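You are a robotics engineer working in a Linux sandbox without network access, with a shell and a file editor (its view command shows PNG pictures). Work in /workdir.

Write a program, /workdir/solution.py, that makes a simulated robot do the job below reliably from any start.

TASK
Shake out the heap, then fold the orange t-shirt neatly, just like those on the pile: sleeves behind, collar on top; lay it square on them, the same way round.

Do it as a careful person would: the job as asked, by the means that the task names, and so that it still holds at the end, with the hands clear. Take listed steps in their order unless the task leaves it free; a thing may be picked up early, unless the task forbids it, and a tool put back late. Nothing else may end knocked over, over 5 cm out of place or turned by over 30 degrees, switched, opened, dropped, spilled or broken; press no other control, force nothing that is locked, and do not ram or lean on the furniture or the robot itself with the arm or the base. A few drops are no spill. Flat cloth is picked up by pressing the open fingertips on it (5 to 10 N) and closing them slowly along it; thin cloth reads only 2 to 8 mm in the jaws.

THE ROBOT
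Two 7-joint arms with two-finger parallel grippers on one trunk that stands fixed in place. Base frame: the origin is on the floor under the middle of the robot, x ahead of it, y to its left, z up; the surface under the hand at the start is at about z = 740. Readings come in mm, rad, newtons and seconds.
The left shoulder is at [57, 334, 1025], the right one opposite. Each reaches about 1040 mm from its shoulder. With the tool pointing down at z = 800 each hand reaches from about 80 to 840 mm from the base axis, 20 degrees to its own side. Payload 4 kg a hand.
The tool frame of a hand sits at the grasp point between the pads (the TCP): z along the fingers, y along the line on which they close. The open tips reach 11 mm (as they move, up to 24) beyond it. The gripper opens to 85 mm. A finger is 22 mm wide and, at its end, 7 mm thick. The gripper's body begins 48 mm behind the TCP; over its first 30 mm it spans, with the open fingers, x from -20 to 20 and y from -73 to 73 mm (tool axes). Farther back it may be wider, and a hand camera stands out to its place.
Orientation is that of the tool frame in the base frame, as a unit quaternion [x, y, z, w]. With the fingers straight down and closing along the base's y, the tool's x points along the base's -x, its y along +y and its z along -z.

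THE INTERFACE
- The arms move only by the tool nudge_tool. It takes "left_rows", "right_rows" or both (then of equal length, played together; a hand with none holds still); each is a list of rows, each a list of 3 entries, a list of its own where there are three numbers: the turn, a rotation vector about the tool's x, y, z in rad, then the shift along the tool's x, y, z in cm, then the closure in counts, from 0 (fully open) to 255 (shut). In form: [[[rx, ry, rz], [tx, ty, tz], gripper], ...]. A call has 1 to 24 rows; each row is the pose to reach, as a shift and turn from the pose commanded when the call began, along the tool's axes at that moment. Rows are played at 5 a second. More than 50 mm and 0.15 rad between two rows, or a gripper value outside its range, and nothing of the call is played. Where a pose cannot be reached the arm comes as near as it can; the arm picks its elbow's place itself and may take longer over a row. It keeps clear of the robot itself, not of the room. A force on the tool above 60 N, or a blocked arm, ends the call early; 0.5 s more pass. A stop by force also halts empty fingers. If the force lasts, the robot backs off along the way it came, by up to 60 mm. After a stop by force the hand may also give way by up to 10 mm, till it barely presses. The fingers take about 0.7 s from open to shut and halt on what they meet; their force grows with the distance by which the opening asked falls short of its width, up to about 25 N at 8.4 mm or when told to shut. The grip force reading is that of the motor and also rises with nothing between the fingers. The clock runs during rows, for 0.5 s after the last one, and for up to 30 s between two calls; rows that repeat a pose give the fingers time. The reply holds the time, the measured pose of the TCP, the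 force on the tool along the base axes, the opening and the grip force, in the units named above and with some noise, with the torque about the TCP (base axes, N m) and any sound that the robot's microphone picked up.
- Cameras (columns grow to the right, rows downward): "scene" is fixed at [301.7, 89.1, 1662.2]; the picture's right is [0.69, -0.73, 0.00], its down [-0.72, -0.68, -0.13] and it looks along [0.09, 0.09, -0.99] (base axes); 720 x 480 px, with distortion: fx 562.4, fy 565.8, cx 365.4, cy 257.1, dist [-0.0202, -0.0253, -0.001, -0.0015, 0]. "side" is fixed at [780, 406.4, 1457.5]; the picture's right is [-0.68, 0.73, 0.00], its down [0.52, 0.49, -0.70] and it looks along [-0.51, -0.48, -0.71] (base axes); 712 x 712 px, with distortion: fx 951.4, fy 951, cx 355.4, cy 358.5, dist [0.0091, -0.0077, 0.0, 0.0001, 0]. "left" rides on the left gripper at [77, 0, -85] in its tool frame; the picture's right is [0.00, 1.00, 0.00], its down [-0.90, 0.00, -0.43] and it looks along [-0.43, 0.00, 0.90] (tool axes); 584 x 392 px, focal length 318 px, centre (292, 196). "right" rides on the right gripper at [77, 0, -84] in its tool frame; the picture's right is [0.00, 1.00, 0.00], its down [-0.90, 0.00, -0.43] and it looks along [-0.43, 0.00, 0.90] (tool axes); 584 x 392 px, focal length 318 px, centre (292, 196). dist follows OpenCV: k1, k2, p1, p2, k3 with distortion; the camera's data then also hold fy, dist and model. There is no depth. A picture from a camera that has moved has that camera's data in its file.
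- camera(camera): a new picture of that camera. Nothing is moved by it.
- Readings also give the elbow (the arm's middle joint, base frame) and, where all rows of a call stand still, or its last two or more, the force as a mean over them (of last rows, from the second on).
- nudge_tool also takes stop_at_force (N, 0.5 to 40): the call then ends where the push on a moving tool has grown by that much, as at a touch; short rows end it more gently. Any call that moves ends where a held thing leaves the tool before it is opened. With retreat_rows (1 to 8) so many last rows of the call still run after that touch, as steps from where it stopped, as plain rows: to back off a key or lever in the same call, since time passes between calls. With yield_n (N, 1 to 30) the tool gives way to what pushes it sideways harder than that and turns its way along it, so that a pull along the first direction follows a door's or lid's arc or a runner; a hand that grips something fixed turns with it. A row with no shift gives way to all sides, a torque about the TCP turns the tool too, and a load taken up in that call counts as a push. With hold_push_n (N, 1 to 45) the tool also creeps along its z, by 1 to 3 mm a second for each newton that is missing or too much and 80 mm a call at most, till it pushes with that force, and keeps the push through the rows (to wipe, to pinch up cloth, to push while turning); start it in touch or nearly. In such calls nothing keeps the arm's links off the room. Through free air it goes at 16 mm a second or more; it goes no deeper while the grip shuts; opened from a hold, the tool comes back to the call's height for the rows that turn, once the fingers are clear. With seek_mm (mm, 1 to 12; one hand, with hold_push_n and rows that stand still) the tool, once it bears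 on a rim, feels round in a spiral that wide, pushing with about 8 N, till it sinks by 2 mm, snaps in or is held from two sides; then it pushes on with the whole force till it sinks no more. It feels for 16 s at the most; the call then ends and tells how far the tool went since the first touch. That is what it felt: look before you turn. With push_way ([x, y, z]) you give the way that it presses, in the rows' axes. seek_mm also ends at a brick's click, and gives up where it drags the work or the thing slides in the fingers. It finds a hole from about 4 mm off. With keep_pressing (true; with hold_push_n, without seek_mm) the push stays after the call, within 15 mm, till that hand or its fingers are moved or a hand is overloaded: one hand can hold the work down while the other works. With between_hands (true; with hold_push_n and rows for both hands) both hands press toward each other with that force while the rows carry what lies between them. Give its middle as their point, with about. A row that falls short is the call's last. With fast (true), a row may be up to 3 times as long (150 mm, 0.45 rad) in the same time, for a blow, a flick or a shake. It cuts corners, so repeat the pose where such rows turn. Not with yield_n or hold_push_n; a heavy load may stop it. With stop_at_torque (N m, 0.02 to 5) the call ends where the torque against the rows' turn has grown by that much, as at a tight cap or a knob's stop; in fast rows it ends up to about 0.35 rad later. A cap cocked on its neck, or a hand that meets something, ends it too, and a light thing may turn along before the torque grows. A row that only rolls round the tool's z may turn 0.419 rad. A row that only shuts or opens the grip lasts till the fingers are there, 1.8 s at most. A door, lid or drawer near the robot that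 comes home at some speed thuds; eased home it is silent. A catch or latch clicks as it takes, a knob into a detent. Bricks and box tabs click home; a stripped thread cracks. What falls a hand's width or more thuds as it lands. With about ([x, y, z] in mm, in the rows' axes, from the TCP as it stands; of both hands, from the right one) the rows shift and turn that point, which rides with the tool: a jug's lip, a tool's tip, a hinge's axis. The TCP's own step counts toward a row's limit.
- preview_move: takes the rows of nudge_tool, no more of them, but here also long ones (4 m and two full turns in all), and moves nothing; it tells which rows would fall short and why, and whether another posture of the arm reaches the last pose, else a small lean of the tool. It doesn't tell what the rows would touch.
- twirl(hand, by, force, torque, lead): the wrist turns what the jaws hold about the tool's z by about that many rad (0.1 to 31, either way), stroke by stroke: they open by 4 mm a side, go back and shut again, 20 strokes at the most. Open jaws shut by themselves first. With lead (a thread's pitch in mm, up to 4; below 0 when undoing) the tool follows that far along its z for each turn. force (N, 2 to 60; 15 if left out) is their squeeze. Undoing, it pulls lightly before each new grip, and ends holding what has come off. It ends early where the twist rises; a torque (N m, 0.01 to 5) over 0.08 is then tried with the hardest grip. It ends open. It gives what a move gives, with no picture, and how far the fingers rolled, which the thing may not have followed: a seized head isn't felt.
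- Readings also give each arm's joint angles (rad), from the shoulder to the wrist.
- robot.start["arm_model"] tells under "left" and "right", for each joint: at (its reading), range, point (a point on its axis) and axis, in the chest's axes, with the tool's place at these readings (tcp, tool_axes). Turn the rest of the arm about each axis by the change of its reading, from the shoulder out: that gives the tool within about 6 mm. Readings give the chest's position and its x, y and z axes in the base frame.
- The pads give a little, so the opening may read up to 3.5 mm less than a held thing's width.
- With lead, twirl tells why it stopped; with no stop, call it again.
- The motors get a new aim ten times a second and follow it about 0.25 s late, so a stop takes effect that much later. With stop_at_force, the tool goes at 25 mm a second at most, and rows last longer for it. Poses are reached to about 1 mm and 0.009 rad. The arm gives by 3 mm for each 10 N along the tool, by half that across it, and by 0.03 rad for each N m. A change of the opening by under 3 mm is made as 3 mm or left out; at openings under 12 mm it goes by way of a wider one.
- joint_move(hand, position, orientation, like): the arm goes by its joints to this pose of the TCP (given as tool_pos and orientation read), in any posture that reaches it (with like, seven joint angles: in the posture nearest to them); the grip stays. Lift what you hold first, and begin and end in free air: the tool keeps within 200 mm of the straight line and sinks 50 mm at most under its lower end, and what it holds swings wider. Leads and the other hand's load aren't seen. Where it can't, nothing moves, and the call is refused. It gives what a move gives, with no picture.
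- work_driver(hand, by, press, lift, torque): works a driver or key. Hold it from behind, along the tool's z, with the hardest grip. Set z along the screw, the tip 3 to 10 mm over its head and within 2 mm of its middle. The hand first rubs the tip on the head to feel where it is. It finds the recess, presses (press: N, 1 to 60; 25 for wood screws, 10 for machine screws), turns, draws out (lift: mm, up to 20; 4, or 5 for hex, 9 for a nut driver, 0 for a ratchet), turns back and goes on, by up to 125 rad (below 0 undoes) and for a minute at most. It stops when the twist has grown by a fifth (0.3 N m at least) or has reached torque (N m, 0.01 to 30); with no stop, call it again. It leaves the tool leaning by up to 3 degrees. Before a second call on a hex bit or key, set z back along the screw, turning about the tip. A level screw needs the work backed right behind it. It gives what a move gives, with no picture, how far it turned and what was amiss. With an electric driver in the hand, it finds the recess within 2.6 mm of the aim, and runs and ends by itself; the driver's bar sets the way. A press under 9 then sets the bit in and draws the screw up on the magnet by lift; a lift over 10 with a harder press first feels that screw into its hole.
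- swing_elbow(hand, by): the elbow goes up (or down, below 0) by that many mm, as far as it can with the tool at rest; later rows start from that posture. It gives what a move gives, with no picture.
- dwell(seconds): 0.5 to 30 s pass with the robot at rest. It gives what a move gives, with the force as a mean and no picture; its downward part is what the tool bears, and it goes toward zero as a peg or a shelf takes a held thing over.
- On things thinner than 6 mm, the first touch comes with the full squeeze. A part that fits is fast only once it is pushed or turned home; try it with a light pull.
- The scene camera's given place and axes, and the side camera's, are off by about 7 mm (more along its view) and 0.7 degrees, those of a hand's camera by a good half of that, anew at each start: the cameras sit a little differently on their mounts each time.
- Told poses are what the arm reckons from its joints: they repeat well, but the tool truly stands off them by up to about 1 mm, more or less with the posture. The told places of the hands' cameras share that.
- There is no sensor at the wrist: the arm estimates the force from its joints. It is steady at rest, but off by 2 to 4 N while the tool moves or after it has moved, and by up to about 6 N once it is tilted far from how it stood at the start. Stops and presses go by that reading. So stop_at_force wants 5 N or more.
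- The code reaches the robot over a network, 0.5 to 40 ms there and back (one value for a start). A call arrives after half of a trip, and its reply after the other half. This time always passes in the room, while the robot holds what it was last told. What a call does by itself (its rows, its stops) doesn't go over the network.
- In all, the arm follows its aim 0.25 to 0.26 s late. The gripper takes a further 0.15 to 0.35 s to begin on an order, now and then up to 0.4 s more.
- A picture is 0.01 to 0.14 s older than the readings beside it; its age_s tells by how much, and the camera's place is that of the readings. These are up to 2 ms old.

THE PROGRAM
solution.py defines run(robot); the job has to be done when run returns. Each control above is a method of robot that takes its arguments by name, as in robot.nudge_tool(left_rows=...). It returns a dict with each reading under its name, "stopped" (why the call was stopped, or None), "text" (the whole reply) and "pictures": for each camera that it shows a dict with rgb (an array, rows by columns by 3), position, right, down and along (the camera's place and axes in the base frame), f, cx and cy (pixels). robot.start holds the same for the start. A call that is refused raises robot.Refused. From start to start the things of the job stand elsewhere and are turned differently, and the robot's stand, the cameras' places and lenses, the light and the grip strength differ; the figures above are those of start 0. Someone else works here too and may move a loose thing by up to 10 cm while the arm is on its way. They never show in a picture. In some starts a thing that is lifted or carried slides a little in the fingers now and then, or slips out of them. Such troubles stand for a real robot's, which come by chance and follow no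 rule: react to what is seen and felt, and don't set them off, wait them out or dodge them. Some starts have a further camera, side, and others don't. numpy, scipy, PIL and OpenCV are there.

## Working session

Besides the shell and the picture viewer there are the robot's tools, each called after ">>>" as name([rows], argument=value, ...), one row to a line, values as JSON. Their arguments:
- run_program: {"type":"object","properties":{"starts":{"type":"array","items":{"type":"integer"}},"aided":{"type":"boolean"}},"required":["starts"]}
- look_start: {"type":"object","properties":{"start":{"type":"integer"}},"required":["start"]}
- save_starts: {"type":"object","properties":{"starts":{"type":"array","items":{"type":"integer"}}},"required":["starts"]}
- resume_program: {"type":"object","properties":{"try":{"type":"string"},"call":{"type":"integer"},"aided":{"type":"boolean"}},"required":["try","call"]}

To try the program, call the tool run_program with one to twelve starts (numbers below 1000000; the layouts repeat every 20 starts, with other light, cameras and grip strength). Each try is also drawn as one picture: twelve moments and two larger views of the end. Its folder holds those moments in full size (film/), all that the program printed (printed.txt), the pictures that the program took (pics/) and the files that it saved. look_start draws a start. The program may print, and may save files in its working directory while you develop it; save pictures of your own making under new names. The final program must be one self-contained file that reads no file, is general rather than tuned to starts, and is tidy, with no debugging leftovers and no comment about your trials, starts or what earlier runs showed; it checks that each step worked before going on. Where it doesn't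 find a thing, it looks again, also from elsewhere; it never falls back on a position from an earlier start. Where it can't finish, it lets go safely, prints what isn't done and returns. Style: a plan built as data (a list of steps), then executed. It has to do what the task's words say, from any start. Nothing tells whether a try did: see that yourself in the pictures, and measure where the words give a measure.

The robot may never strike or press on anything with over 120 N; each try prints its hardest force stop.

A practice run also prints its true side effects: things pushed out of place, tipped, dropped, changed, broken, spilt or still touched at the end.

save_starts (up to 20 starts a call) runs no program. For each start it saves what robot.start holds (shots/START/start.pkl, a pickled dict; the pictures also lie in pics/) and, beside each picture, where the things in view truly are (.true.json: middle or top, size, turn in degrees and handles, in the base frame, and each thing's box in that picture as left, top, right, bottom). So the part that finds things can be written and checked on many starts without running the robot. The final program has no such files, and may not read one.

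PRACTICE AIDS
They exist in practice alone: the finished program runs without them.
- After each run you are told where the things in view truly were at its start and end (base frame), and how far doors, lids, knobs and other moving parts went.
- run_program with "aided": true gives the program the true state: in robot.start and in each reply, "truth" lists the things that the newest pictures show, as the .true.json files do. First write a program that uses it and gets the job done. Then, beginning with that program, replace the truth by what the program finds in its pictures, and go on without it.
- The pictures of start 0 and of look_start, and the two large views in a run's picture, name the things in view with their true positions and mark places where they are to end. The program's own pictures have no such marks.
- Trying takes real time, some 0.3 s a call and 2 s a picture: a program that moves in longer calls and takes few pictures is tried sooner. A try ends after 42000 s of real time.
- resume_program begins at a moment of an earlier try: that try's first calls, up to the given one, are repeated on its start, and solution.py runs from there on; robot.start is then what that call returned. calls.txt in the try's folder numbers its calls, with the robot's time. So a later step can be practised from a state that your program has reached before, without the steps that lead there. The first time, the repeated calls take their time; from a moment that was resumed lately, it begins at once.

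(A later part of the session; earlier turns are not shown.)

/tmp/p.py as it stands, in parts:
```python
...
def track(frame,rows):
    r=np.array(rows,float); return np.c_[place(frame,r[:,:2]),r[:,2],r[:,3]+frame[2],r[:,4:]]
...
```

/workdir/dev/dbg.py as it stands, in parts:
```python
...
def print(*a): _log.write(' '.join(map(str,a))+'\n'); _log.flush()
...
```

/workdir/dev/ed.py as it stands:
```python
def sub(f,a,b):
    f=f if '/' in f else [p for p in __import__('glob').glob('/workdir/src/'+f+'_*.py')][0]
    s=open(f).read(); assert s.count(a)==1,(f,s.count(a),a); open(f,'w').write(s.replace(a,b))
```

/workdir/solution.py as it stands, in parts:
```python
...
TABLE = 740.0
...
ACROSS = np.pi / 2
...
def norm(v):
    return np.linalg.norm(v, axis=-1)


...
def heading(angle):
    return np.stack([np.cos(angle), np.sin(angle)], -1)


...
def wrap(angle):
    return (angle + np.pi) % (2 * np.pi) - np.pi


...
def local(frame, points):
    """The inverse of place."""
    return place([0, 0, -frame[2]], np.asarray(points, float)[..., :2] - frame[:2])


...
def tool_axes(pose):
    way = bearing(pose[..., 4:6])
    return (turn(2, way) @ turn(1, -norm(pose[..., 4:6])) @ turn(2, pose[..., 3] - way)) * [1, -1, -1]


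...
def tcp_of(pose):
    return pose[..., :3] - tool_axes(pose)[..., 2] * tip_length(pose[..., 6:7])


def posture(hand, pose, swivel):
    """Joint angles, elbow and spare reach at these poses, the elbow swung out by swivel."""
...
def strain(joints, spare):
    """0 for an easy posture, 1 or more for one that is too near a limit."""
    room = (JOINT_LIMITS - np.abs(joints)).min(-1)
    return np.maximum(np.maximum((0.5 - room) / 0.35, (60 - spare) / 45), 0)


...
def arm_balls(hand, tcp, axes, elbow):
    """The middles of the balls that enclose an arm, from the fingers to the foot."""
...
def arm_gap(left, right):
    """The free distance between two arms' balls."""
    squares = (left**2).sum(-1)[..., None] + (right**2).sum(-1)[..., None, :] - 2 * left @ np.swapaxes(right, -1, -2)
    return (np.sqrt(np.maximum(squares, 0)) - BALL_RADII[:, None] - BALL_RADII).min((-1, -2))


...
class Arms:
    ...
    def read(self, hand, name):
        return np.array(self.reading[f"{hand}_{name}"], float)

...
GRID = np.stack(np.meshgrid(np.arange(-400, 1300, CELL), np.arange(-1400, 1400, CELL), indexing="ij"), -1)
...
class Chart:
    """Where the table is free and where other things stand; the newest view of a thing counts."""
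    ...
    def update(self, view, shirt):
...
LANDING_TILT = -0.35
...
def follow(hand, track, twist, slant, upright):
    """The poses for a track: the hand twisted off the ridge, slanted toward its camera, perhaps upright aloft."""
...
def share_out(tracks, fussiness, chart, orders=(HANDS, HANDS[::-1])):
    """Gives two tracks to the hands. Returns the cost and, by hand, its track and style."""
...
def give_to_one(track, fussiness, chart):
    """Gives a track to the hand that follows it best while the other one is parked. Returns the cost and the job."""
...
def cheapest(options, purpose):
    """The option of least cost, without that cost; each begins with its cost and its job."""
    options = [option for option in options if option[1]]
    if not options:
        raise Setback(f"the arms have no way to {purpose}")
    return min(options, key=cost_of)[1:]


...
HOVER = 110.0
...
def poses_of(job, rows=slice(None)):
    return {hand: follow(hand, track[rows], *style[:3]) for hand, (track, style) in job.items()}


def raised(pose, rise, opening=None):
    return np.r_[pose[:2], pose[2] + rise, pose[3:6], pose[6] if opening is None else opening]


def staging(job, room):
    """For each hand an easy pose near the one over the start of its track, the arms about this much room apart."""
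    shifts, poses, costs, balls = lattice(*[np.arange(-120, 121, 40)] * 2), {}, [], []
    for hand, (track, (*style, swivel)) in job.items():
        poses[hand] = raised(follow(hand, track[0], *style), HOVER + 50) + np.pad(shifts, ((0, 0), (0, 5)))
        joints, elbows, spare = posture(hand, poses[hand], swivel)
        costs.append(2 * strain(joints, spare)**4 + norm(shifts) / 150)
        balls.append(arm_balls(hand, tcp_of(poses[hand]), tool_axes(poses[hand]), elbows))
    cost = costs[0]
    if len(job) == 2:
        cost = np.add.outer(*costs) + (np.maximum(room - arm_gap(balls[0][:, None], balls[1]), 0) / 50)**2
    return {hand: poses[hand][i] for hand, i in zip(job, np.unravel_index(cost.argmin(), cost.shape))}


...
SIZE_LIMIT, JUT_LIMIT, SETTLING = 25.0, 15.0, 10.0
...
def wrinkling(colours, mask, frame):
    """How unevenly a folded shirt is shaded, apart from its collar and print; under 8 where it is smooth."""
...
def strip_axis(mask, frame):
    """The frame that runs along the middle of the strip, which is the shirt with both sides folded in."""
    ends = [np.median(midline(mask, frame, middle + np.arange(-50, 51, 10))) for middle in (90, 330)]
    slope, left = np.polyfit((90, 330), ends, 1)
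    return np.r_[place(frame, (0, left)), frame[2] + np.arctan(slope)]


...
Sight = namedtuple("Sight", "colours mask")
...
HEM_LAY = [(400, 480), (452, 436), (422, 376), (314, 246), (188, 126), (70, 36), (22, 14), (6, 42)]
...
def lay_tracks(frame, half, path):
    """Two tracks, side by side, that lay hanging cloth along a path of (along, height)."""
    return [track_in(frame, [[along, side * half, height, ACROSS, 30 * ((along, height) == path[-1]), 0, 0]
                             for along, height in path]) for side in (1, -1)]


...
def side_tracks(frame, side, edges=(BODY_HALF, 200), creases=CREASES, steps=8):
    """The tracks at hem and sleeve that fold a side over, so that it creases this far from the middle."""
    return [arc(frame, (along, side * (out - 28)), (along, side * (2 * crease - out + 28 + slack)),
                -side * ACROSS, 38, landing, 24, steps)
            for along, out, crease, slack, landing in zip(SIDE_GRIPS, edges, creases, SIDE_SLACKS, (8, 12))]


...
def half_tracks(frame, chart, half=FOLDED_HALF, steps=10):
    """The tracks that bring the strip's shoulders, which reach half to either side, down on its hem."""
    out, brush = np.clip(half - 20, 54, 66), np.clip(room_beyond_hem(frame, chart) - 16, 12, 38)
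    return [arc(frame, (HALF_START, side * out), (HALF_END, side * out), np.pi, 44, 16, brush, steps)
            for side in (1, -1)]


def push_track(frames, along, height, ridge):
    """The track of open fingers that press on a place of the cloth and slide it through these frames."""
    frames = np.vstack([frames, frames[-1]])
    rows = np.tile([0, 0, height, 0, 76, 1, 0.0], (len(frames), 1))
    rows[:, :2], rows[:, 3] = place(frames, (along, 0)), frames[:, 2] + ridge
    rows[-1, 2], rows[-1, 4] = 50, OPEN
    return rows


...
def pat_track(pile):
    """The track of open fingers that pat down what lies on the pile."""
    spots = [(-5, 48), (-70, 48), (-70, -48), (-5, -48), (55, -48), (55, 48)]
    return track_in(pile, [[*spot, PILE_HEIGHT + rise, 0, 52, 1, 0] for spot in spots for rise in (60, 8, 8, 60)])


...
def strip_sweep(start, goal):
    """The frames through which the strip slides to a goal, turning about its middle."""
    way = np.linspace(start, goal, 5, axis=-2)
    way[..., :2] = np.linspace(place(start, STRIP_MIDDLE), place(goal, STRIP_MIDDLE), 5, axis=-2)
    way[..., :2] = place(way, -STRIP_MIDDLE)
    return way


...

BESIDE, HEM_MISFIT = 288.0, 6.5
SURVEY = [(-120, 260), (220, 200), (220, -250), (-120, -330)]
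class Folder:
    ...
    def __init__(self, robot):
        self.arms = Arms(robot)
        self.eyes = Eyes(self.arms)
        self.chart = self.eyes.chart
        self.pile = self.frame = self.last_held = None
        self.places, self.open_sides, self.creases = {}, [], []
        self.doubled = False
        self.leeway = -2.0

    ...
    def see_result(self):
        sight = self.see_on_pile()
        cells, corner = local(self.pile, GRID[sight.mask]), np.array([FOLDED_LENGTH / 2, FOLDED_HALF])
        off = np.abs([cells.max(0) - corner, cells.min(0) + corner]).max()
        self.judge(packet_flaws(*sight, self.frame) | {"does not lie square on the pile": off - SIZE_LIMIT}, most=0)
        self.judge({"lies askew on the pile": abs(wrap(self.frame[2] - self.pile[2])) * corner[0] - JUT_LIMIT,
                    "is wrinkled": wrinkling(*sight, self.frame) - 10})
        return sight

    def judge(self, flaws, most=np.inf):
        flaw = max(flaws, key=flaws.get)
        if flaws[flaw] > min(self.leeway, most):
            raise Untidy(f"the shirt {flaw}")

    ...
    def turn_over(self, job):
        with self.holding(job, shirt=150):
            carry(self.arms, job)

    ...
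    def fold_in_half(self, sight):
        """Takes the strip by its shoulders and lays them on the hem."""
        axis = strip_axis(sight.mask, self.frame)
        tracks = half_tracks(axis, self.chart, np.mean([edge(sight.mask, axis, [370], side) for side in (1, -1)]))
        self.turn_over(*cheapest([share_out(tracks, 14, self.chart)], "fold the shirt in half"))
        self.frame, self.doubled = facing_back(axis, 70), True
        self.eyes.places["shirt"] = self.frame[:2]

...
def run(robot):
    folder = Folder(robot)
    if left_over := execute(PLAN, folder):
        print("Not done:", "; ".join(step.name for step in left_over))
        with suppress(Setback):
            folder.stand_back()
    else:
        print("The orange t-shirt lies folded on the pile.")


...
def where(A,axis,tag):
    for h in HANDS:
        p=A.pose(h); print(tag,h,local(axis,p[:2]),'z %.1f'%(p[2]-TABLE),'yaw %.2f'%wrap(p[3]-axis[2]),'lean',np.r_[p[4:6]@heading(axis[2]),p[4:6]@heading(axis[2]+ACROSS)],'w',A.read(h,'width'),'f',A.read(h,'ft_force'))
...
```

```bash
cd /workdir && python - <<'EOF'
exec(open('dev/ed.py').read())
sub('e','''    return {hand: follow(hand, track[rows], *style[:3]) for hand, (track, style) in job.items()}''',
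        '''    return {hand: follow(hand, track, *style[:3])[rows] for hand, (track, style) in job.items()}''')
sub('e','''    for hand, (track, (*style, swivel)) in job.items():
        poses[hand] = raised(follow(hand, track[0], *style), HOVER + 50) + np.pad(shifts, ((0, 0), (0, 5)))''',
        '''    for hand, (_, (*_, swivel)) in job.items():
        poses[hand] = raised(poses_of(job, 0)[hand], HOVER + 50) + np.pad(shifts, ((0, 0), (0, 5)))''')
sub('h','''def push_track(frames, along, height, ridge):''','''def even_out(job):
    """Makes two hands pull an edge over alike: each pinches as slanted as it will land, and one that has to land
    pointing ahead, which winds cloth round its tips, stops short by as much."""
    poses = poses_of(job, [1, -2])
    ahead = {hand: poses[hand][1, 4:6] @ heading(track[-2, 3] + ACROSS) for hand, (track, _) in job.items()}
    for hand, (track, (twist, slant, *rest)) in job.items():
        slack = 16 * (ahead[hand] - min(ahead.values()))
        track[2:, :2] -= slack * track[2:, 6:] / LANDING_TILT * heading(track[2:, 3] + ACROSS)
        first, last = (poses[hand][:, 4:6] * heading(poses[hand][:, 3])).sum(-1)
        job[hand] = track, (twist, np.where(track[:, 5], np.clip(last, first, first + 0.2), slant), *rest)


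def push_track(frames, along, height, ridge):''')
sub('i','''        self.turn_over(*cheapest([share_out(tracks, 14, self.chart)], "fold the shirt in half"))
''','''        job, = cheapest([share_out(tracks, 14, self.chart)], "fold the shirt in half")
        even_out(job)
        self.turn_over(job)
''')
sub('i','''BESIDE, HEM_MISFIT = 288.0, 6.5''','''BESIDE, HEM_MISFIT, STRICT = 288.0, 6.5, -2.0''')
sub('i','''        self.places, self.open_sides, self.creases = {}, [], []
        self.doubled = False
        self.leeway = -2.0''','''        self.places, self.open_sides, self.creases, self.blemishes = {}, [], [], []
        self.doubled = False
        self.leeway = STRICT''')
sub('i','''        self.judge({"lies askew on the pile": abs(wrap(self.frame[2] - self.pile[2])) * corner[0] - JUT_LIMIT,
                    "is wrinkled": wrinkling(*sight, self.frame) - 10})
''','''        blemishes = {"lies askew on the pile": abs(wrap(self.frame[2] - self.pile[2])) * corner[0] - JUT_LIMIT,
                     "is wrinkled": wrinkling(*sight, self.frame) - 10}
        self.judge(blemishes)
        self.blemishes = [blemish for blemish, excess in blemishes.items() if excess > STRICT]
''')
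sub('i','''    else:
        print("The orange''','''    else:
        print("The orange''') if False else None
sub('j','''    else:
        print("The orange t-shirt lies folded on the pile.")''','''    elif folder.blemishes:
        print("Not done neatly: the shirt is folded and on the pile, but it", " and ".join(folder.blemishes))
    else:
        print("The orange t-shirt lies folded on the pile.")''')
EOF
cat src/[a-y]_*.py > solution.py && cat > dev/chk.py <<'EOF'
import pickle,numpy as np,copy
exec(open('/workdir/solution.py').read()); old={}; exec(open('/workdir/runs/062_start282/solution.py').read(),old)
np.set_printoptions(suppress=True,precision=2,linewidth=200)
for name in ('295','265'):
    c,pile,frame,creases,mounts,places,s=pickle.load(open(f'/workdir/dev/state_{name}.pkl','rb')); chart=Chart(); chart.__dict__.update(c); s=Sight(*s)
    axis=strip_axis(s.mask,frame); job,=cheapest([share_out(half_tracks(axis,chart,85),14,chart)],'x'); even_out(job)
    for h,p in poses_of(job).items():
        print(name,h); print(np.c_[local(axis,p[:,:2]),p[:,2]-TABLE,p[:,4:6]@heading(axis[2]),p[:,4:6]@heading(axis[2]+ACROSS),p[:,6]][[0,1,2,6,11,12]])
    print(staging(job,140))
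    jobs=[share_out(half_tracks(axis,chart,85),14,chart)[1],share_out(lay_tracks(np.array([400,0,0.]),145,HEM_LAY),0,chart)[1],give_to_one(pat_track(pile),1,chart)[1],
          give_to_one(push_track(strip_sweep(frame,frame+[30,0,0]),215,1.5,ACROSS),1,chart)[1],give_to_one(side_tracks(frame,1)[1],4,chart)[1]]
    for j in filter(None,jobs):
        for rows in (0,-1,3,slice(2),slice(2,-1),slice(3,0,-1),slice(None)):
            a,b=poses_of(j,rows),old['poses_of'](j,rows); assert all(np.allclose(a[h],b[h]) for h in j)
        a,b=staging(j,140),old['staging'](j,140); assert all(np.allclose(a[h],b[h]) for h in j)
    print('same as before for',sum(map(bool,jobs)),'other jobs')
chart=Chart(); chart.to_things=np.full(GRID.shape[:2],300.); worst=[]
rng=np.random.default_rng(0)
for _ in range(250):
    fr=np.r_[rng.uniform(150,850),rng.uniform(-650,650),rng.uniform(-np.pi,np.pi)]
    cost,job=share_out(half_tracks(fr,chart),14,chart)
    if cost>5: continue
    r=[cost]; before=poses_of(job,-2)
    for k in range(2):
        B=[];S=[]
        for h,p in poses_of(job).items():
            jn,el,sp=posture(h,p,job[h][1][3]); S.append(strain(jn,sp).max()); B.append(arm_balls(h,tcp_of(p),tool_axes(p),el))
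        r+=[max(S),arm_gap(*B).min()]
        if k==0: even_out(job)
    worst.append(r+[max(norm(poses_of(job,-2)[h][:2]-before[h][:2]) for h in job)])
w=np.array(worst); print(len(w),'strain before/after',w[:,1].max(),w[:,3].max(),'gap before/after',w[:,2].min(),w[:,4].min(),'slack',np.percentile(w[:,5],[25,50,75,100]))
EOF
timeout 200 python dev/chk.py; awk 'length>120' solution.py; diff runs/062_start282/solution.py solution.py | grep -c '^[<>]'
```

```text
295 left
[[406.    65.     6.44  -0.07  -0.63  44.  ]
 [384.    65.     7.4   -0.07  -0.63   0.  ]
 [360.52  65.    57.13   0.07  -0.46   0.  ]
 [195.34  65.   173.98   0.06  -0.56   0.  ]
 [  6.67  65.    24.15  -0.22  -0.63   0.  ]
 [ -5.33  65.    46.15  -0.26  -0.63  22.  ]]
295 right
[[406.   -65.     1.24  -0.07  -0.    44.  ]
 [384.   -65.     2.2   -0.07  -0.     0.  ]
 [359.91 -65.    52.85   0.02  -0.     0.  ]
 [190.5  -65.   170.41   0.17  -0.     0.  ]
 [ -3.   -65.    21.43   0.35  -0.     0.  ]
 [-15.   -65.    43.28   0.35  -0.    22.  ]]
{'left': array([ 603.46, -217.95,  906.44,   -0.98,    0.29,   -0.56,   44.  ]), 'right': array([ 675.67, -406.05,  901.24,   -0.98,   -0.06,   -0.04,   44.  ])}
same as before for 5 other jobs
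265 left
[[406.    65.     4.35  -0.07  -0.38  44.  ]
 [384.    65.     5.31  -0.07  -0.38   0.  ]
 [361.02  65.    55.63  -0.04  -0.3    0.  ]
 [199.39  65.   173.28  -0.2   -0.43   0.  ]
 [ 14.79  65.    25.17  -0.71  -0.38   0.  ]
 [-23.21  65.    47.77  -0.82  -0.39  22.  ]]
265 right
[[406.   -65.     3.57  -0.07   0.3   44.  ]
 [384.   -65.     4.53  -0.07   0.3    0.  ]
 [359.91 -65.    55.59   0.02   0.3    0.  ]
 [190.5  -65.   171.48   0.21   0.19   0.  ]
 [ -3.   -65.    22.45   0.35   0.3    0.  ]
 [-41.   -65.    44.3    0.35   0.3   22.  ]]
{'left': array([ 417.24, -291.32,  904.35,   -0.99,    0.15,   -0.36,   44.  ]), 'right': array([ 528.58, -439.99,  903.57,   -0.99,   -0.22,    0.21,   44.  ])}
same as before for 5 other jobs
46 strain before/after 0.9720215936903148 0.9720215936903148 gap before/after 13.406029129675645 16.829358981419745 slack [ 5.25  7.62 12.02 15.65]
36
```

```bash
cd /workdir && rm -rf src_069 && cp -r src src_069 && ls runs | grep -E 'start3[0-9][0-9]$'; grep -n "open(\|pickle\|imwrite\|truth" solution.py
```

```text
(no output)
```

>>> run_program(starts=[315,305,317,318,301,306,309,310,312,319])

```text
start 315: the program ran to its end; ended at 322 s after 139 calls; force stops 0; side effects: none; picture: runs/069_start315/film.png
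truly, at the start (base frame, mm): small orange t-shirt middle [530.0, -412.0, 772.0], its own corners (two of the hem, then the upper outer ends) [[572.0, -479.0, 741.0], [530.0, -419.0, 741.0], [592.0, -321.0, 741.0], [489.0, -497.0, 741.0]], the middle of its top edge [509.0, -327.0, 745.0], 21% lying open
truly, at the end (base frame, mm): small orange t-shirt middle [207.0, -670.0, 806.0], its own corners (two of the hem, then the upper outer ends) [[282.0, -727.0, 803.0], [219.0, -753.0, 802.0], [179.0, -716.0, 805.0], [241.0, -584.0, 805.0]], the middle of its top edge [269.0, -772.0, 795.0], 27% lying open; folded teal t-shirt middle [210.0, -686.0, 783.0], turned -146.0 degrees; folded blue t-shirt middle [216.0, -695.0, 762.0], turned -148.0 degrees
The orange t-shirt lies folded on the pile.

start 305: the program ran to its end; ended at 379 s after 154 calls; force stops 0; side effects: none; picture: runs/069_start305/film.png
truly, at the start (base frame, mm): small orange t-shirt middle [390.0, -582.0, 772.0], its own corners (two of the hem, then the upper outer ends) [[459.0, -622.0, 741.0], [394.0, -589.0, 741.0], [403.0, -473.0, 741.0], [394.0, -677.0, 741.0]], the middle of its top edge [333.0, -517.0, 745.0], 20% lying open; squeezer cone middle [642.0, -393.0, 773.0], turned -140.0 degrees; pip ring middle [697.0, -460.0, 759.0], turned -140.0 degrees; squeezer beaker middle [750.0, -361.0, 787.0], turned -140.0 degrees; squeezer cover middle [760.0, -542.0, 785.0], turned -140.0 degrees
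truly, at the end (base frame, mm): small orange t-shirt middle [105.0, -819.0, 805.0], its own corners (two of the hem, then the upper outer ends) [[185.0, -830.0, 802.0], [139.0, -878.0, 802.0], [110.0, -888.0, 807.0], [129.0, -796.0, 807.0]], the middle of its top edge [215.0, -874.0, 799.0], 30% lying open; squeezer cone middle [642.0, -393.0, 773.0], turned -140.0 degrees
The orange t-shirt lies folded on the pile.

start 317: the program ran to its end; ended at 365 s after 145 calls; force stops 0; side effects: none; picture: runs/069_start317/film.png
truly, at the start (base frame, mm): small orange t-shirt middle [576.0, -528.0, 772.0], its own corners (two of the hem, then the upper outer ends) [[617.0, -596.0, 741.0], [576.0, -536.0, 741.0], [639.0, -438.0, 741.0], [534.0, -613.0, 741.0]], the middle of its top edge [556.0, -443.0, 745.0], 20% lying open; folded teal t-shirt middle [303.0, -740.0, 783.0], turned -139.0 degrees; folded blue t-shirt middle [310.0, -747.0, 762.0], turned -141.0 degrees; linen board middle [310.0, -741.0, 746.0], turned -140.0 degrees
truly, at the end (base frame, mm): small orange t-shirt middle [287.0, -737.0, 805.0], its own corners (two of the hem, then the upper outer ends) [[363.0, -794.0, 804.0], [305.0, -825.0, 809.0], [258.0, -819.0, 804.0], [306.0, -637.0, 813.0]], the middle of its top edge [371.0, -818.0, 795.0], 29% lying open; folded teal t-shirt middle [300.0, -742.0, 783.0], turned -139.0 degrees
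The orange t-shirt lies folded on the pile.

start 318: the program ran to its end; ended at 352 s after 136 calls; force stops 0; side effects: none; picture: runs/069_start318/film.png
truly, at the start (base frame, mm): small orange t-shirt middle [451.0, 421.0, 772.0], its own corners (two of the hem, then the upper outer ends) [[487.0, 492.0, 741.0], [457.0, 425.0, 741.0], [341.0, 429.0, 741.0], [545.0, 430.0, 741.0]], the middle of its top edge [389.0, 361.0, 745.0], 21% lying open; squeezer cone middle [319.0, 687.0, 773.0], turned -50.0 degrees; pip ring middle [386.0, 743.0, 759.0], turned -50.0 degrees
truly, at the end (base frame, mm): small orange t-shirt middle [767.0, 135.0, 804.0], its own corners (two of the hem, then the upper outer ends) [[782.0, 238.0, 801.0], [846.0, 150.0, 805.0], [832.0, 117.0, 805.0], [764.0, 173.0, 801.0]], the middle of its top edge [853.0, 217.0, 795.0], 31% lying open; squeezer cone middle [319.0, 687.0, 773.0], turned -50.0 degrees
The orange t-shirt lies folded on the pile.

start 301: the program ran to its end; ended at 485 s after 182 calls; force stops 0; side effects: none; picture: runs/069_start301/film.png
truly, at the start (base frame, mm): small orange t-shirt middle [632.0, 192.0, 772.0], its own corners (two of the hem, then the upper outer ends) [[711.0, 202.0, 741.0], [639.0, 189.0, 741.0], [575.0, 287.0, 741.0], [692.0, 119.0, 741.0]], the middle of its top edge [546.0, 209.0, 745.0], 20% lying open; squeezer cone middle [658.0, 415.0, 773.0], turned -84.0 degrees; squeezer beaker middle [691.0, 523.0, 787.0], turned -84.0 degrees; pip ring middle [744.0, 424.0, 759.0], turned -84.0 degrees; squeezer board middle [756.0, 482.0, 746.0], turned -84.0 degrees; squeezer cover middle [847.0, 432.0, 785.0], turned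 -84.0 degrees; squeezer strainer middle [815.0, 542.0, 765.0], turned -84.0 degrees; folded teal t-shirt middle [718.0, -331.0, 783.0], turned -104.0 degrees
truly, at the end (base frame, mm): small orange t-shirt middle [702.0, -330.0, 806.0], its own corners (two of the hem, then the upper outer ends) [[779.0, -322.0, 805.0], [779.0, -369.0, 803.0], [720.0, -391.0, 804.0], [730.0, -259.0, 803.0]], the middle of its top edge [819.0, -339.0, 795.0], 27% lying open; squeezer cone middle [658.0, 415.0, 773.0], turned -84.0 degrees
While about to lay the shirt flat on its face: the shirt does not lie on its face with its hem open
The orange t-shirt lies folded on the pile.

start 306: the program ran to its end; ended at 349 s after 142 calls; force stops 0; side effects: none; picture: runs/069_start306/film.png
truly, at the start (base frame, mm): small orange t-shirt middle [605.0, -477.0, 772.0], its own corners (two of the hem, then the upper outer ends) [[656.0, -538.0, 741.0], [606.0, -485.0, 741.0], [655.0, -379.0, 741.0], [576.0, -567.0, 741.0]], the middle of its top edge [573.0, -396.0, 745.0], 21% lying open; folded teal t-shirt middle [365.0, -734.0, 783.0], turned -128.0 degrees; folded blue t-shirt middle [377.0, -737.0, 762.0], turned -131.0 degrees; squeezer cone middle [833.0, -261.0, 773.0], turned -131.0 degrees; linen board middle [372.0, -733.0, 746.0], turned -129.0 degrees
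truly, at the end (base frame, mm): small orange t-shirt middle [349.0, -730.0, 806.0], its own corners (two of the hem, then the upper outer ends) [[424.0, -762.0, 803.0], [400.0, -785.0, 802.0], [355.0, -746.0, 803.0], [396.0, -671.0, 799.0]], the middle of its top edge [444.0, -799.0, 795.0], 27% lying open; folded teal t-shirt middle [364.0, -736.0, 783.0], turned -127.0 degrees; folded blue t-shirt middle [377.0, -737.0, 762.0], turned -131.0 degrees
The orange t-shirt lies folded on the pile.

start 309: the program ran to its end; ended at 356 s after 142 calls; force stops 0; side effects: none; picture: runs/069_start309/film.png
truly, at the start (base frame, mm): small orange t-shirt middle [525.0, -381.0, 772.0], its own corners (two of the hem, then the upper outer ends) [[600.0, -358.0, 741.0], [532.0, -383.0, 741.0], [453.0, -298.0, 741.0], [597.0, -443.0, 741.0]], the middle of its top edge [438.0, -380.0, 745.0], 21% lying open; squeezer beaker middle [586.0, -21.0, 787.0], turned -87.0 degrees; squeezer cone middle [546.0, -127.0, 773.0], turned -87.0 degrees; pip ring middle [633.0, -122.0, 759.0], turned -87.0 degrees; folded teal t-shirt middle [575.0, -848.0, 783.0], turned -74.0 degrees
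truly, at the end (base frame, mm): small orange t-shirt middle [568.0, -853.0, 805.0], its own corners (two of the hem, then the upper outer ends) [[636.0, -811.0, 803.0], [646.0, -872.0, 805.0], [588.0, -829.0, 801.0], [554.0, -786.0, 802.0]], the middle of its top edge [679.0, -820.0, 795.0], 28% lying open
The orange t-shirt lies folded on the pile.

start 310: the program ran to its end; ended at 380 s after 141 calls; force stops 0; side effects: none; picture: runs/069_start310/film.png
truly, at the start (base frame, mm): small orange t-shirt middle [572.0, -113.0, 772.0], its own corners (two of the hem, then the upper outer ends) [[650.0, -128.0, 741.0], [578.0, -118.0, 741.0], [548.0, -5.0, 741.0], [607.0, -201.0, 741.0]], the middle of its top edge [496.0, -70.0, 745.0], 21% lying open; squeezer cone middle [600.0, 202.0, 773.0], turned -96.0 degrees; pip ring middle [686.0, 193.0, 759.0], turned -96.0 degrees; folded teal t-shirt middle [498.0, -463.0, 783.0], turned -92.0 degrees; folded blue t-shirt middle [511.0, -458.0, 762.0], turned -95.0 degrees; squeezer beaker middle [655.0, 301.0, 787.0], turned -96.0 degrees; linen board middle [504.0, -459.0, 746.0], turned -93.0 degrees; squeezer cover middle [788.0, 178.0, 785.0], turned -96.0 degrees; squeezer board middle [710.0, 247.0, 746.0], turned -96.0 degrees; squeezer strainer middle [780.0, 293.0, 765.0], turned -96.0 degrees
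truly, at the end (base frame, mm): small orange t-shirt middle [489.0, -464.0, 806.0], its own corners (two of the hem, then the upper outer ends) [[569.0, -435.0, 803.0], [564.0, -488.0, 805.0], [499.0, -491.0, 806.0], [492.0, -393.0, 806.0]], the middle of its top edge [600.0, -455.0, 795.0], 27% lying open; folded teal t-shirt middle [498.0, -463.0, 783.0], turned -92.0 degrees; folded blue t-shirt middle [511.0, -458.0, 762.0], turned -95.0 degrees; linen board middle [504.0, -459.0, 746.0], turned -93.0 degrees; squeezer beaker middle [655.0, 301.0, 787.0], turned -96.0 degrees
The orange t-shirt lies folded on the pile.

start 312: the program ran to its end; ended at 422 s after 154 calls; force stops 0; side effects: none; picture: runs/069_start312/film.png
truly, at the start (base frame, mm): small orange t-shirt middle [395.0, 395.0, 772.0], its own corners (two of the hem, then the upper outer ends) [[474.0, 387.0, 741.0], [401.0, 390.0, 741.0], [361.0, 500.0, 741.0], [437.0, 310.0, 741.0]], the middle of its top edge [315.0, 430.0, 745.0], 21% lying open; folded teal t-shirt middle [421.0, -41.0, 783.0], turned -80.0 degrees; folded blue t-shirt middle [432.0, -29.0, 762.0], turned -83.0 degrees; linen board middle [425.0, -36.0, 746.0], turned -81.0 degrees; squeezer cone middle [433.0, 629.0, 773.0], turned -90.0 degrees; pip ring middle [520.0, 628.0, 759.0], turned -90.0 degrees; squeezer beaker middle [479.0, 732.0, 787.0], turned -90.0 degrees; squeezer cover middle [623.0, 624.0, 785.0], turned -90.0 degrees; squeezer board middle [539.0, 684.0, 746.0], turned -90.0 degrees
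truly, at the end (base frame, mm): small orange t-shirt middle [410.0, -42.0, 806.0], its own corners (two of the hem, then the upper outer ends) [[482.0, -4.0, 805.0], [474.0, -71.0, 800.0], [412.0, -44.0, 807.0], [407.0, 41.0, 808.0]], the middle of its top edge [526.0, -23.0, 795.0], 28% lying open; squeezer cone middle [433.0, 629.0, 773.0], turned -90.0 degrees; pip ring middle [520.0, 628.0, 759.0], turned -90.0 degrees; squeezer cover middle [623.0, 624.0, 785.0], turned -90.0 degrees; squeezer beaker middle [479.0, 732.0, 787.0], turned -90.0 degrees
The orange t-shirt lies folded on the pile.

start 319: the program ran to its end; ended at 402 s after 150 calls; force stops 0; side effects: none; picture: runs/069_start319/film.png
truly, at the start (base frame, mm): small orange t-shirt middle [614.0, 86.0, 772.0], its own corners (two of the hem, then the upper outer ends) [[693.0, 82.0, 741.0], [620.0, 82.0, 741.0], [576.0, 190.0, 741.0], [660.0, 3.0, 741.0]], the middle of its top edge [533.0, 118.0, 745.0], 21% lying open; squeezer cone middle [675.0, 340.0, 773.0], turned -94.0 degrees; squeezer beaker middle [728.0, 440.0, 787.0], turned -94.0 degrees; pip ring middle [761.0, 333.0, 759.0], turned -94.0 degrees; folded teal t-shirt middle [557.0, -364.0, 783.0], turned -83.0 degrees; folded blue t-shirt middle [569.0, -352.0, 762.0], turned -86.0 degrees; squeezer board middle [784.0, 388.0, 746.0], turned -94.0 degrees; linen board middle [562.0, -358.0, 746.0], turned -85.0 degrees
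truly, at the end (base frame, mm): small orange t-shirt middle [545.0, -365.0, 806.0], its own corners (two of the hem, then the upper outer ends) [[622.0, -334.0, 805.0], [603.0, -398.0, 806.0], [562.0, -392.0, 805.0], [536.0, -288.0, 802.0]], the middle of its top edge [656.0, -351.0, 795.0], 27% lying open; folded teal t-shirt middle [557.0, -364.0, 783.0], turned -83.0 degrees; folded blue t-shirt middle [569.0, -352.0, 762.0], turned -86.0 degrees; linen board middle [562.0, -358.0, 746.0], turned -85.0 degrees; squeezer cone middle [675.0, 340.0, 773.0], turned -94.0 degrees
The orange t-shirt lies folded on the pile.
```

```bash
cd /workdir && python dev/fin.py 069 && python - <<'EOF'
import cv2
im=cv2.imread('view/a.png'); cv2.imwrite('view/fin069.png',cv2.resize(im,None,fx=1.35,fy=1.35,interpolation=cv2.INTER_CUBIC))
EOF
```

```text
301 off [-4. -3.] turn 6.5 size [226. 189.] pile [220. 185.] edges top,left,fold,right [ 3.  6. 13. 12.] flaws [-23. -24. -18. -11. -26. -21.] wr 5.8
305 off [0. 5.] turn 3.4 size [234. 199.] pile [219. 180.] edges top,left,fold,right [ 3. 11.  9.  2.] flaws [-19. -14. -28. -10. -28. -23.] wr 4.1
306 off [ 0. -7.] turn 1.0 size [227. 182.] pile [216. 180.] edges top,left,fold,right [ 6. -5.  6.  7.] flaws [-24. -31. -15. -11. -29. -23.] wr 5.1
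309 off [ 2. -6.] turn -1.4 size [232. 192.] pile [221. 182.] edges top,left,fold,right [ 8. -1.  4. 10.] flaws [-21. -21. -25. -12. -23. -23.] wr 5.1
310 off [ 0. -3.] turn 3.5 size [227. 191.] pile [221. 182.] edges top,left,fold,right [ 2.  3.  4. 14.] flaws [-24. -22. -23. -11. -26. -19.] wr 4.6
312 off [ 7. -4.] turn -3.2 size [227. 200.] pile [220. 183.] edges top,left,fold,right [ 7.  9. -5.  9.] flaws [-24. -13. -25.  -5. -30. -21.] wr 4.6
315 off [5. 5.] turn -0.4 size [231. 197.] pile [221. 182.] edges top,left,fold,right [ 9. 12.  1.  3.] flaws [-22. -16. -26. -10. -35. -19.] wr 6.2
317 off [ 3. -2.] turn -0.3 size [227. 205.] pile [221. 182.] edges top,left,fold,right [ 4. 10.  2. 14.] flaws [-24.  -8. -37. -11. -34. -17.] wr 4.4
318 off [ 4. -6.] turn -0.8 size [234. 200.] pile [219. 178.] edges top,left,fold,right [10.  6.  4. 16.] flaws [-19. -13. -33. -12. -24. -23.] wr 4.5
319 off [ 1. -0.] turn 1.8 size [225. 189.] pile [218. 181.] edges top,left,fold,right [3. 4. 4. 3.] flaws [-22. -24. -21. -12. -28. -21.] wr 5.6
```

View /workdir/view/fin069.png

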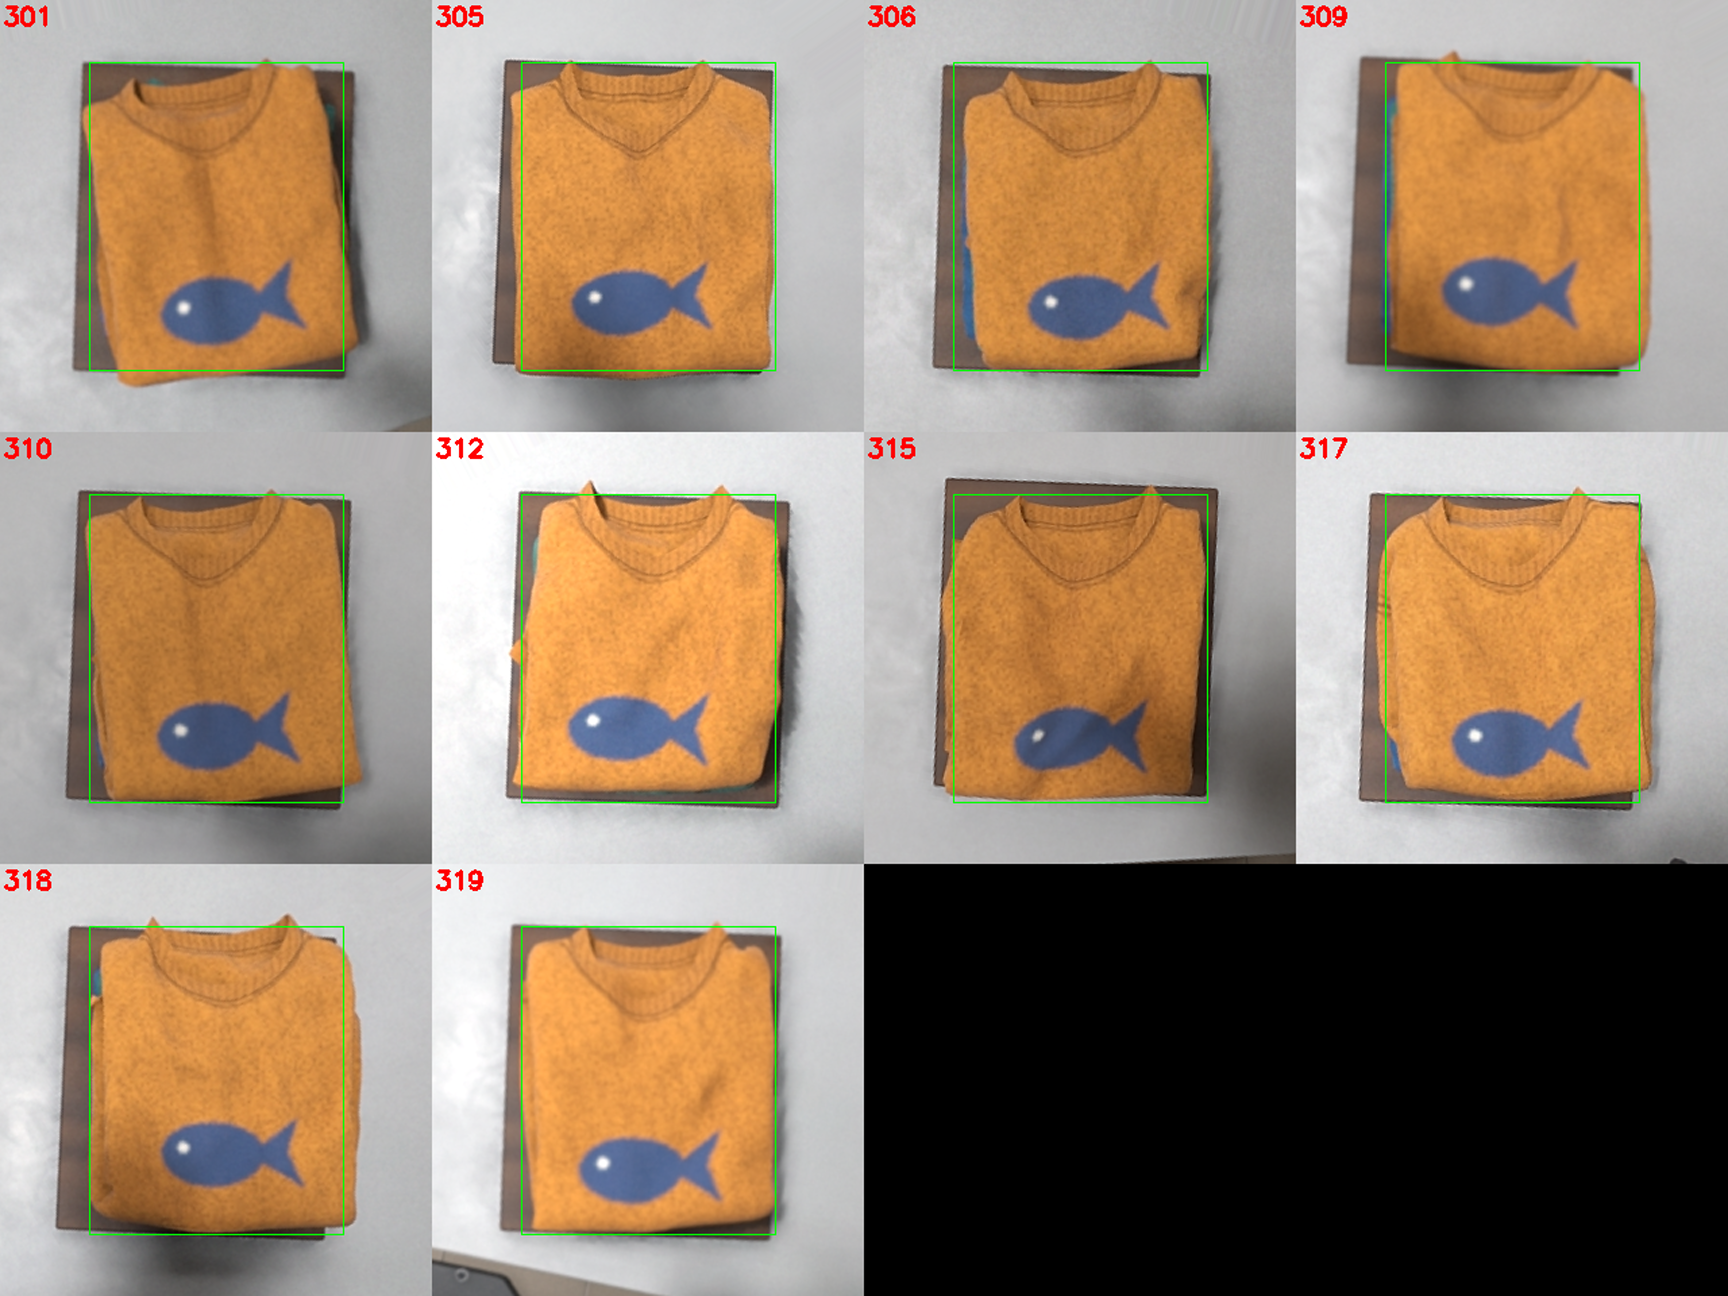

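View /workdir/runs/069_start315/film.png

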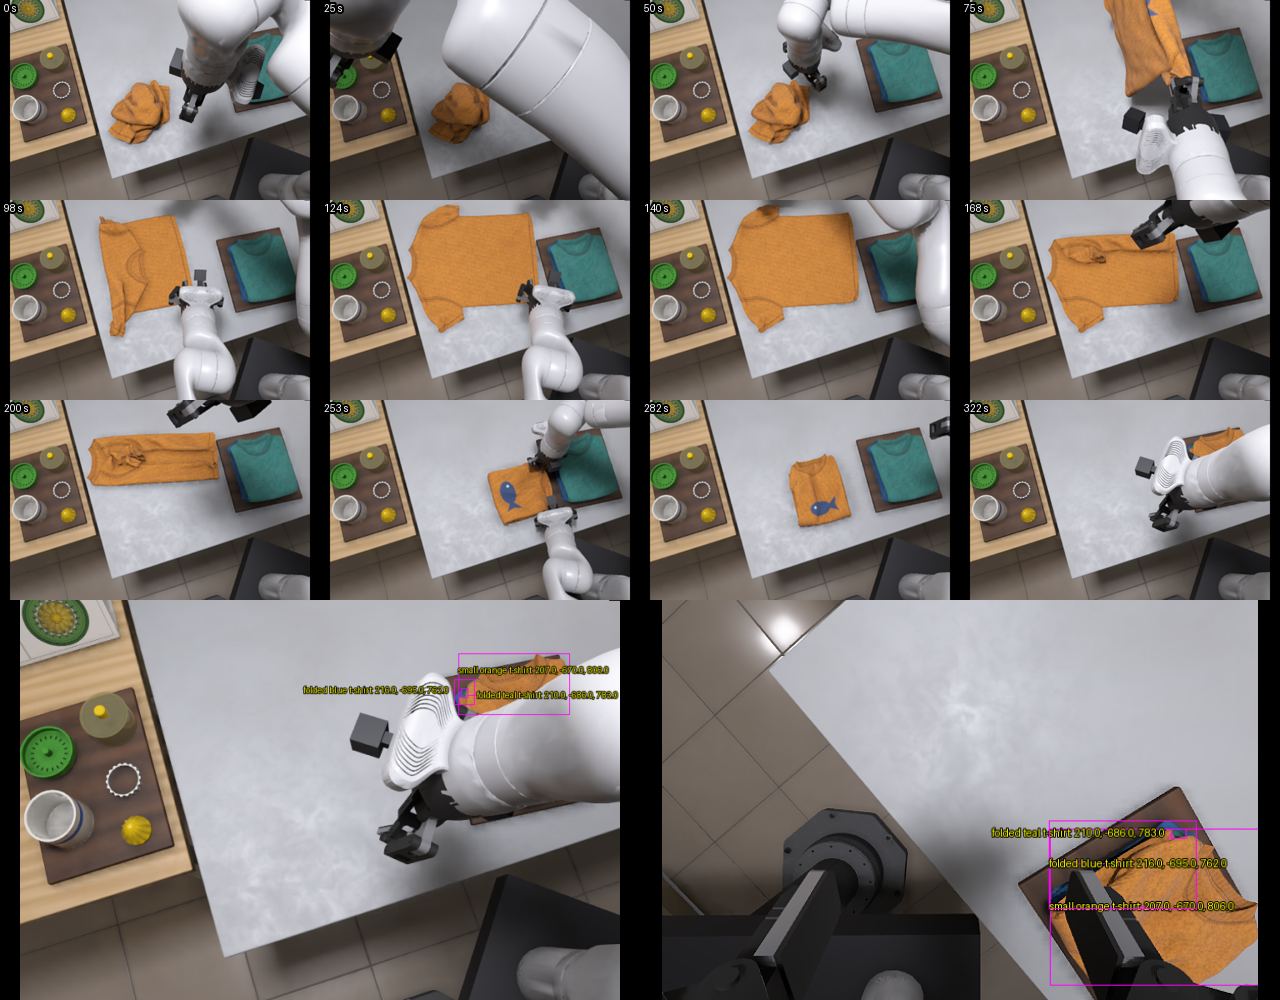

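```bash
cd /workdir && cmp solution.py runs/069_start319/solution.py && echo "identical to the tried version"; python -m py_compile solution.py && echo compiles; grep -nE "\bopen\(|pickle|imwrite|imread|truth|/workdir" solution.py; grep -nE "^(import|from) " solution.py
```

```text
identical to the tried version
compiles
1:import bisect
2:from collections import namedtuple
3:from contextlib import contextmanager, suppress
5:import cv2
6:import numpy as np
7:from scipy import ndimage
8:from scipy.optimize import least_squares
9:from scipy.spatial.transform import Rotation
10:from scipy.stats import theilslopes
```

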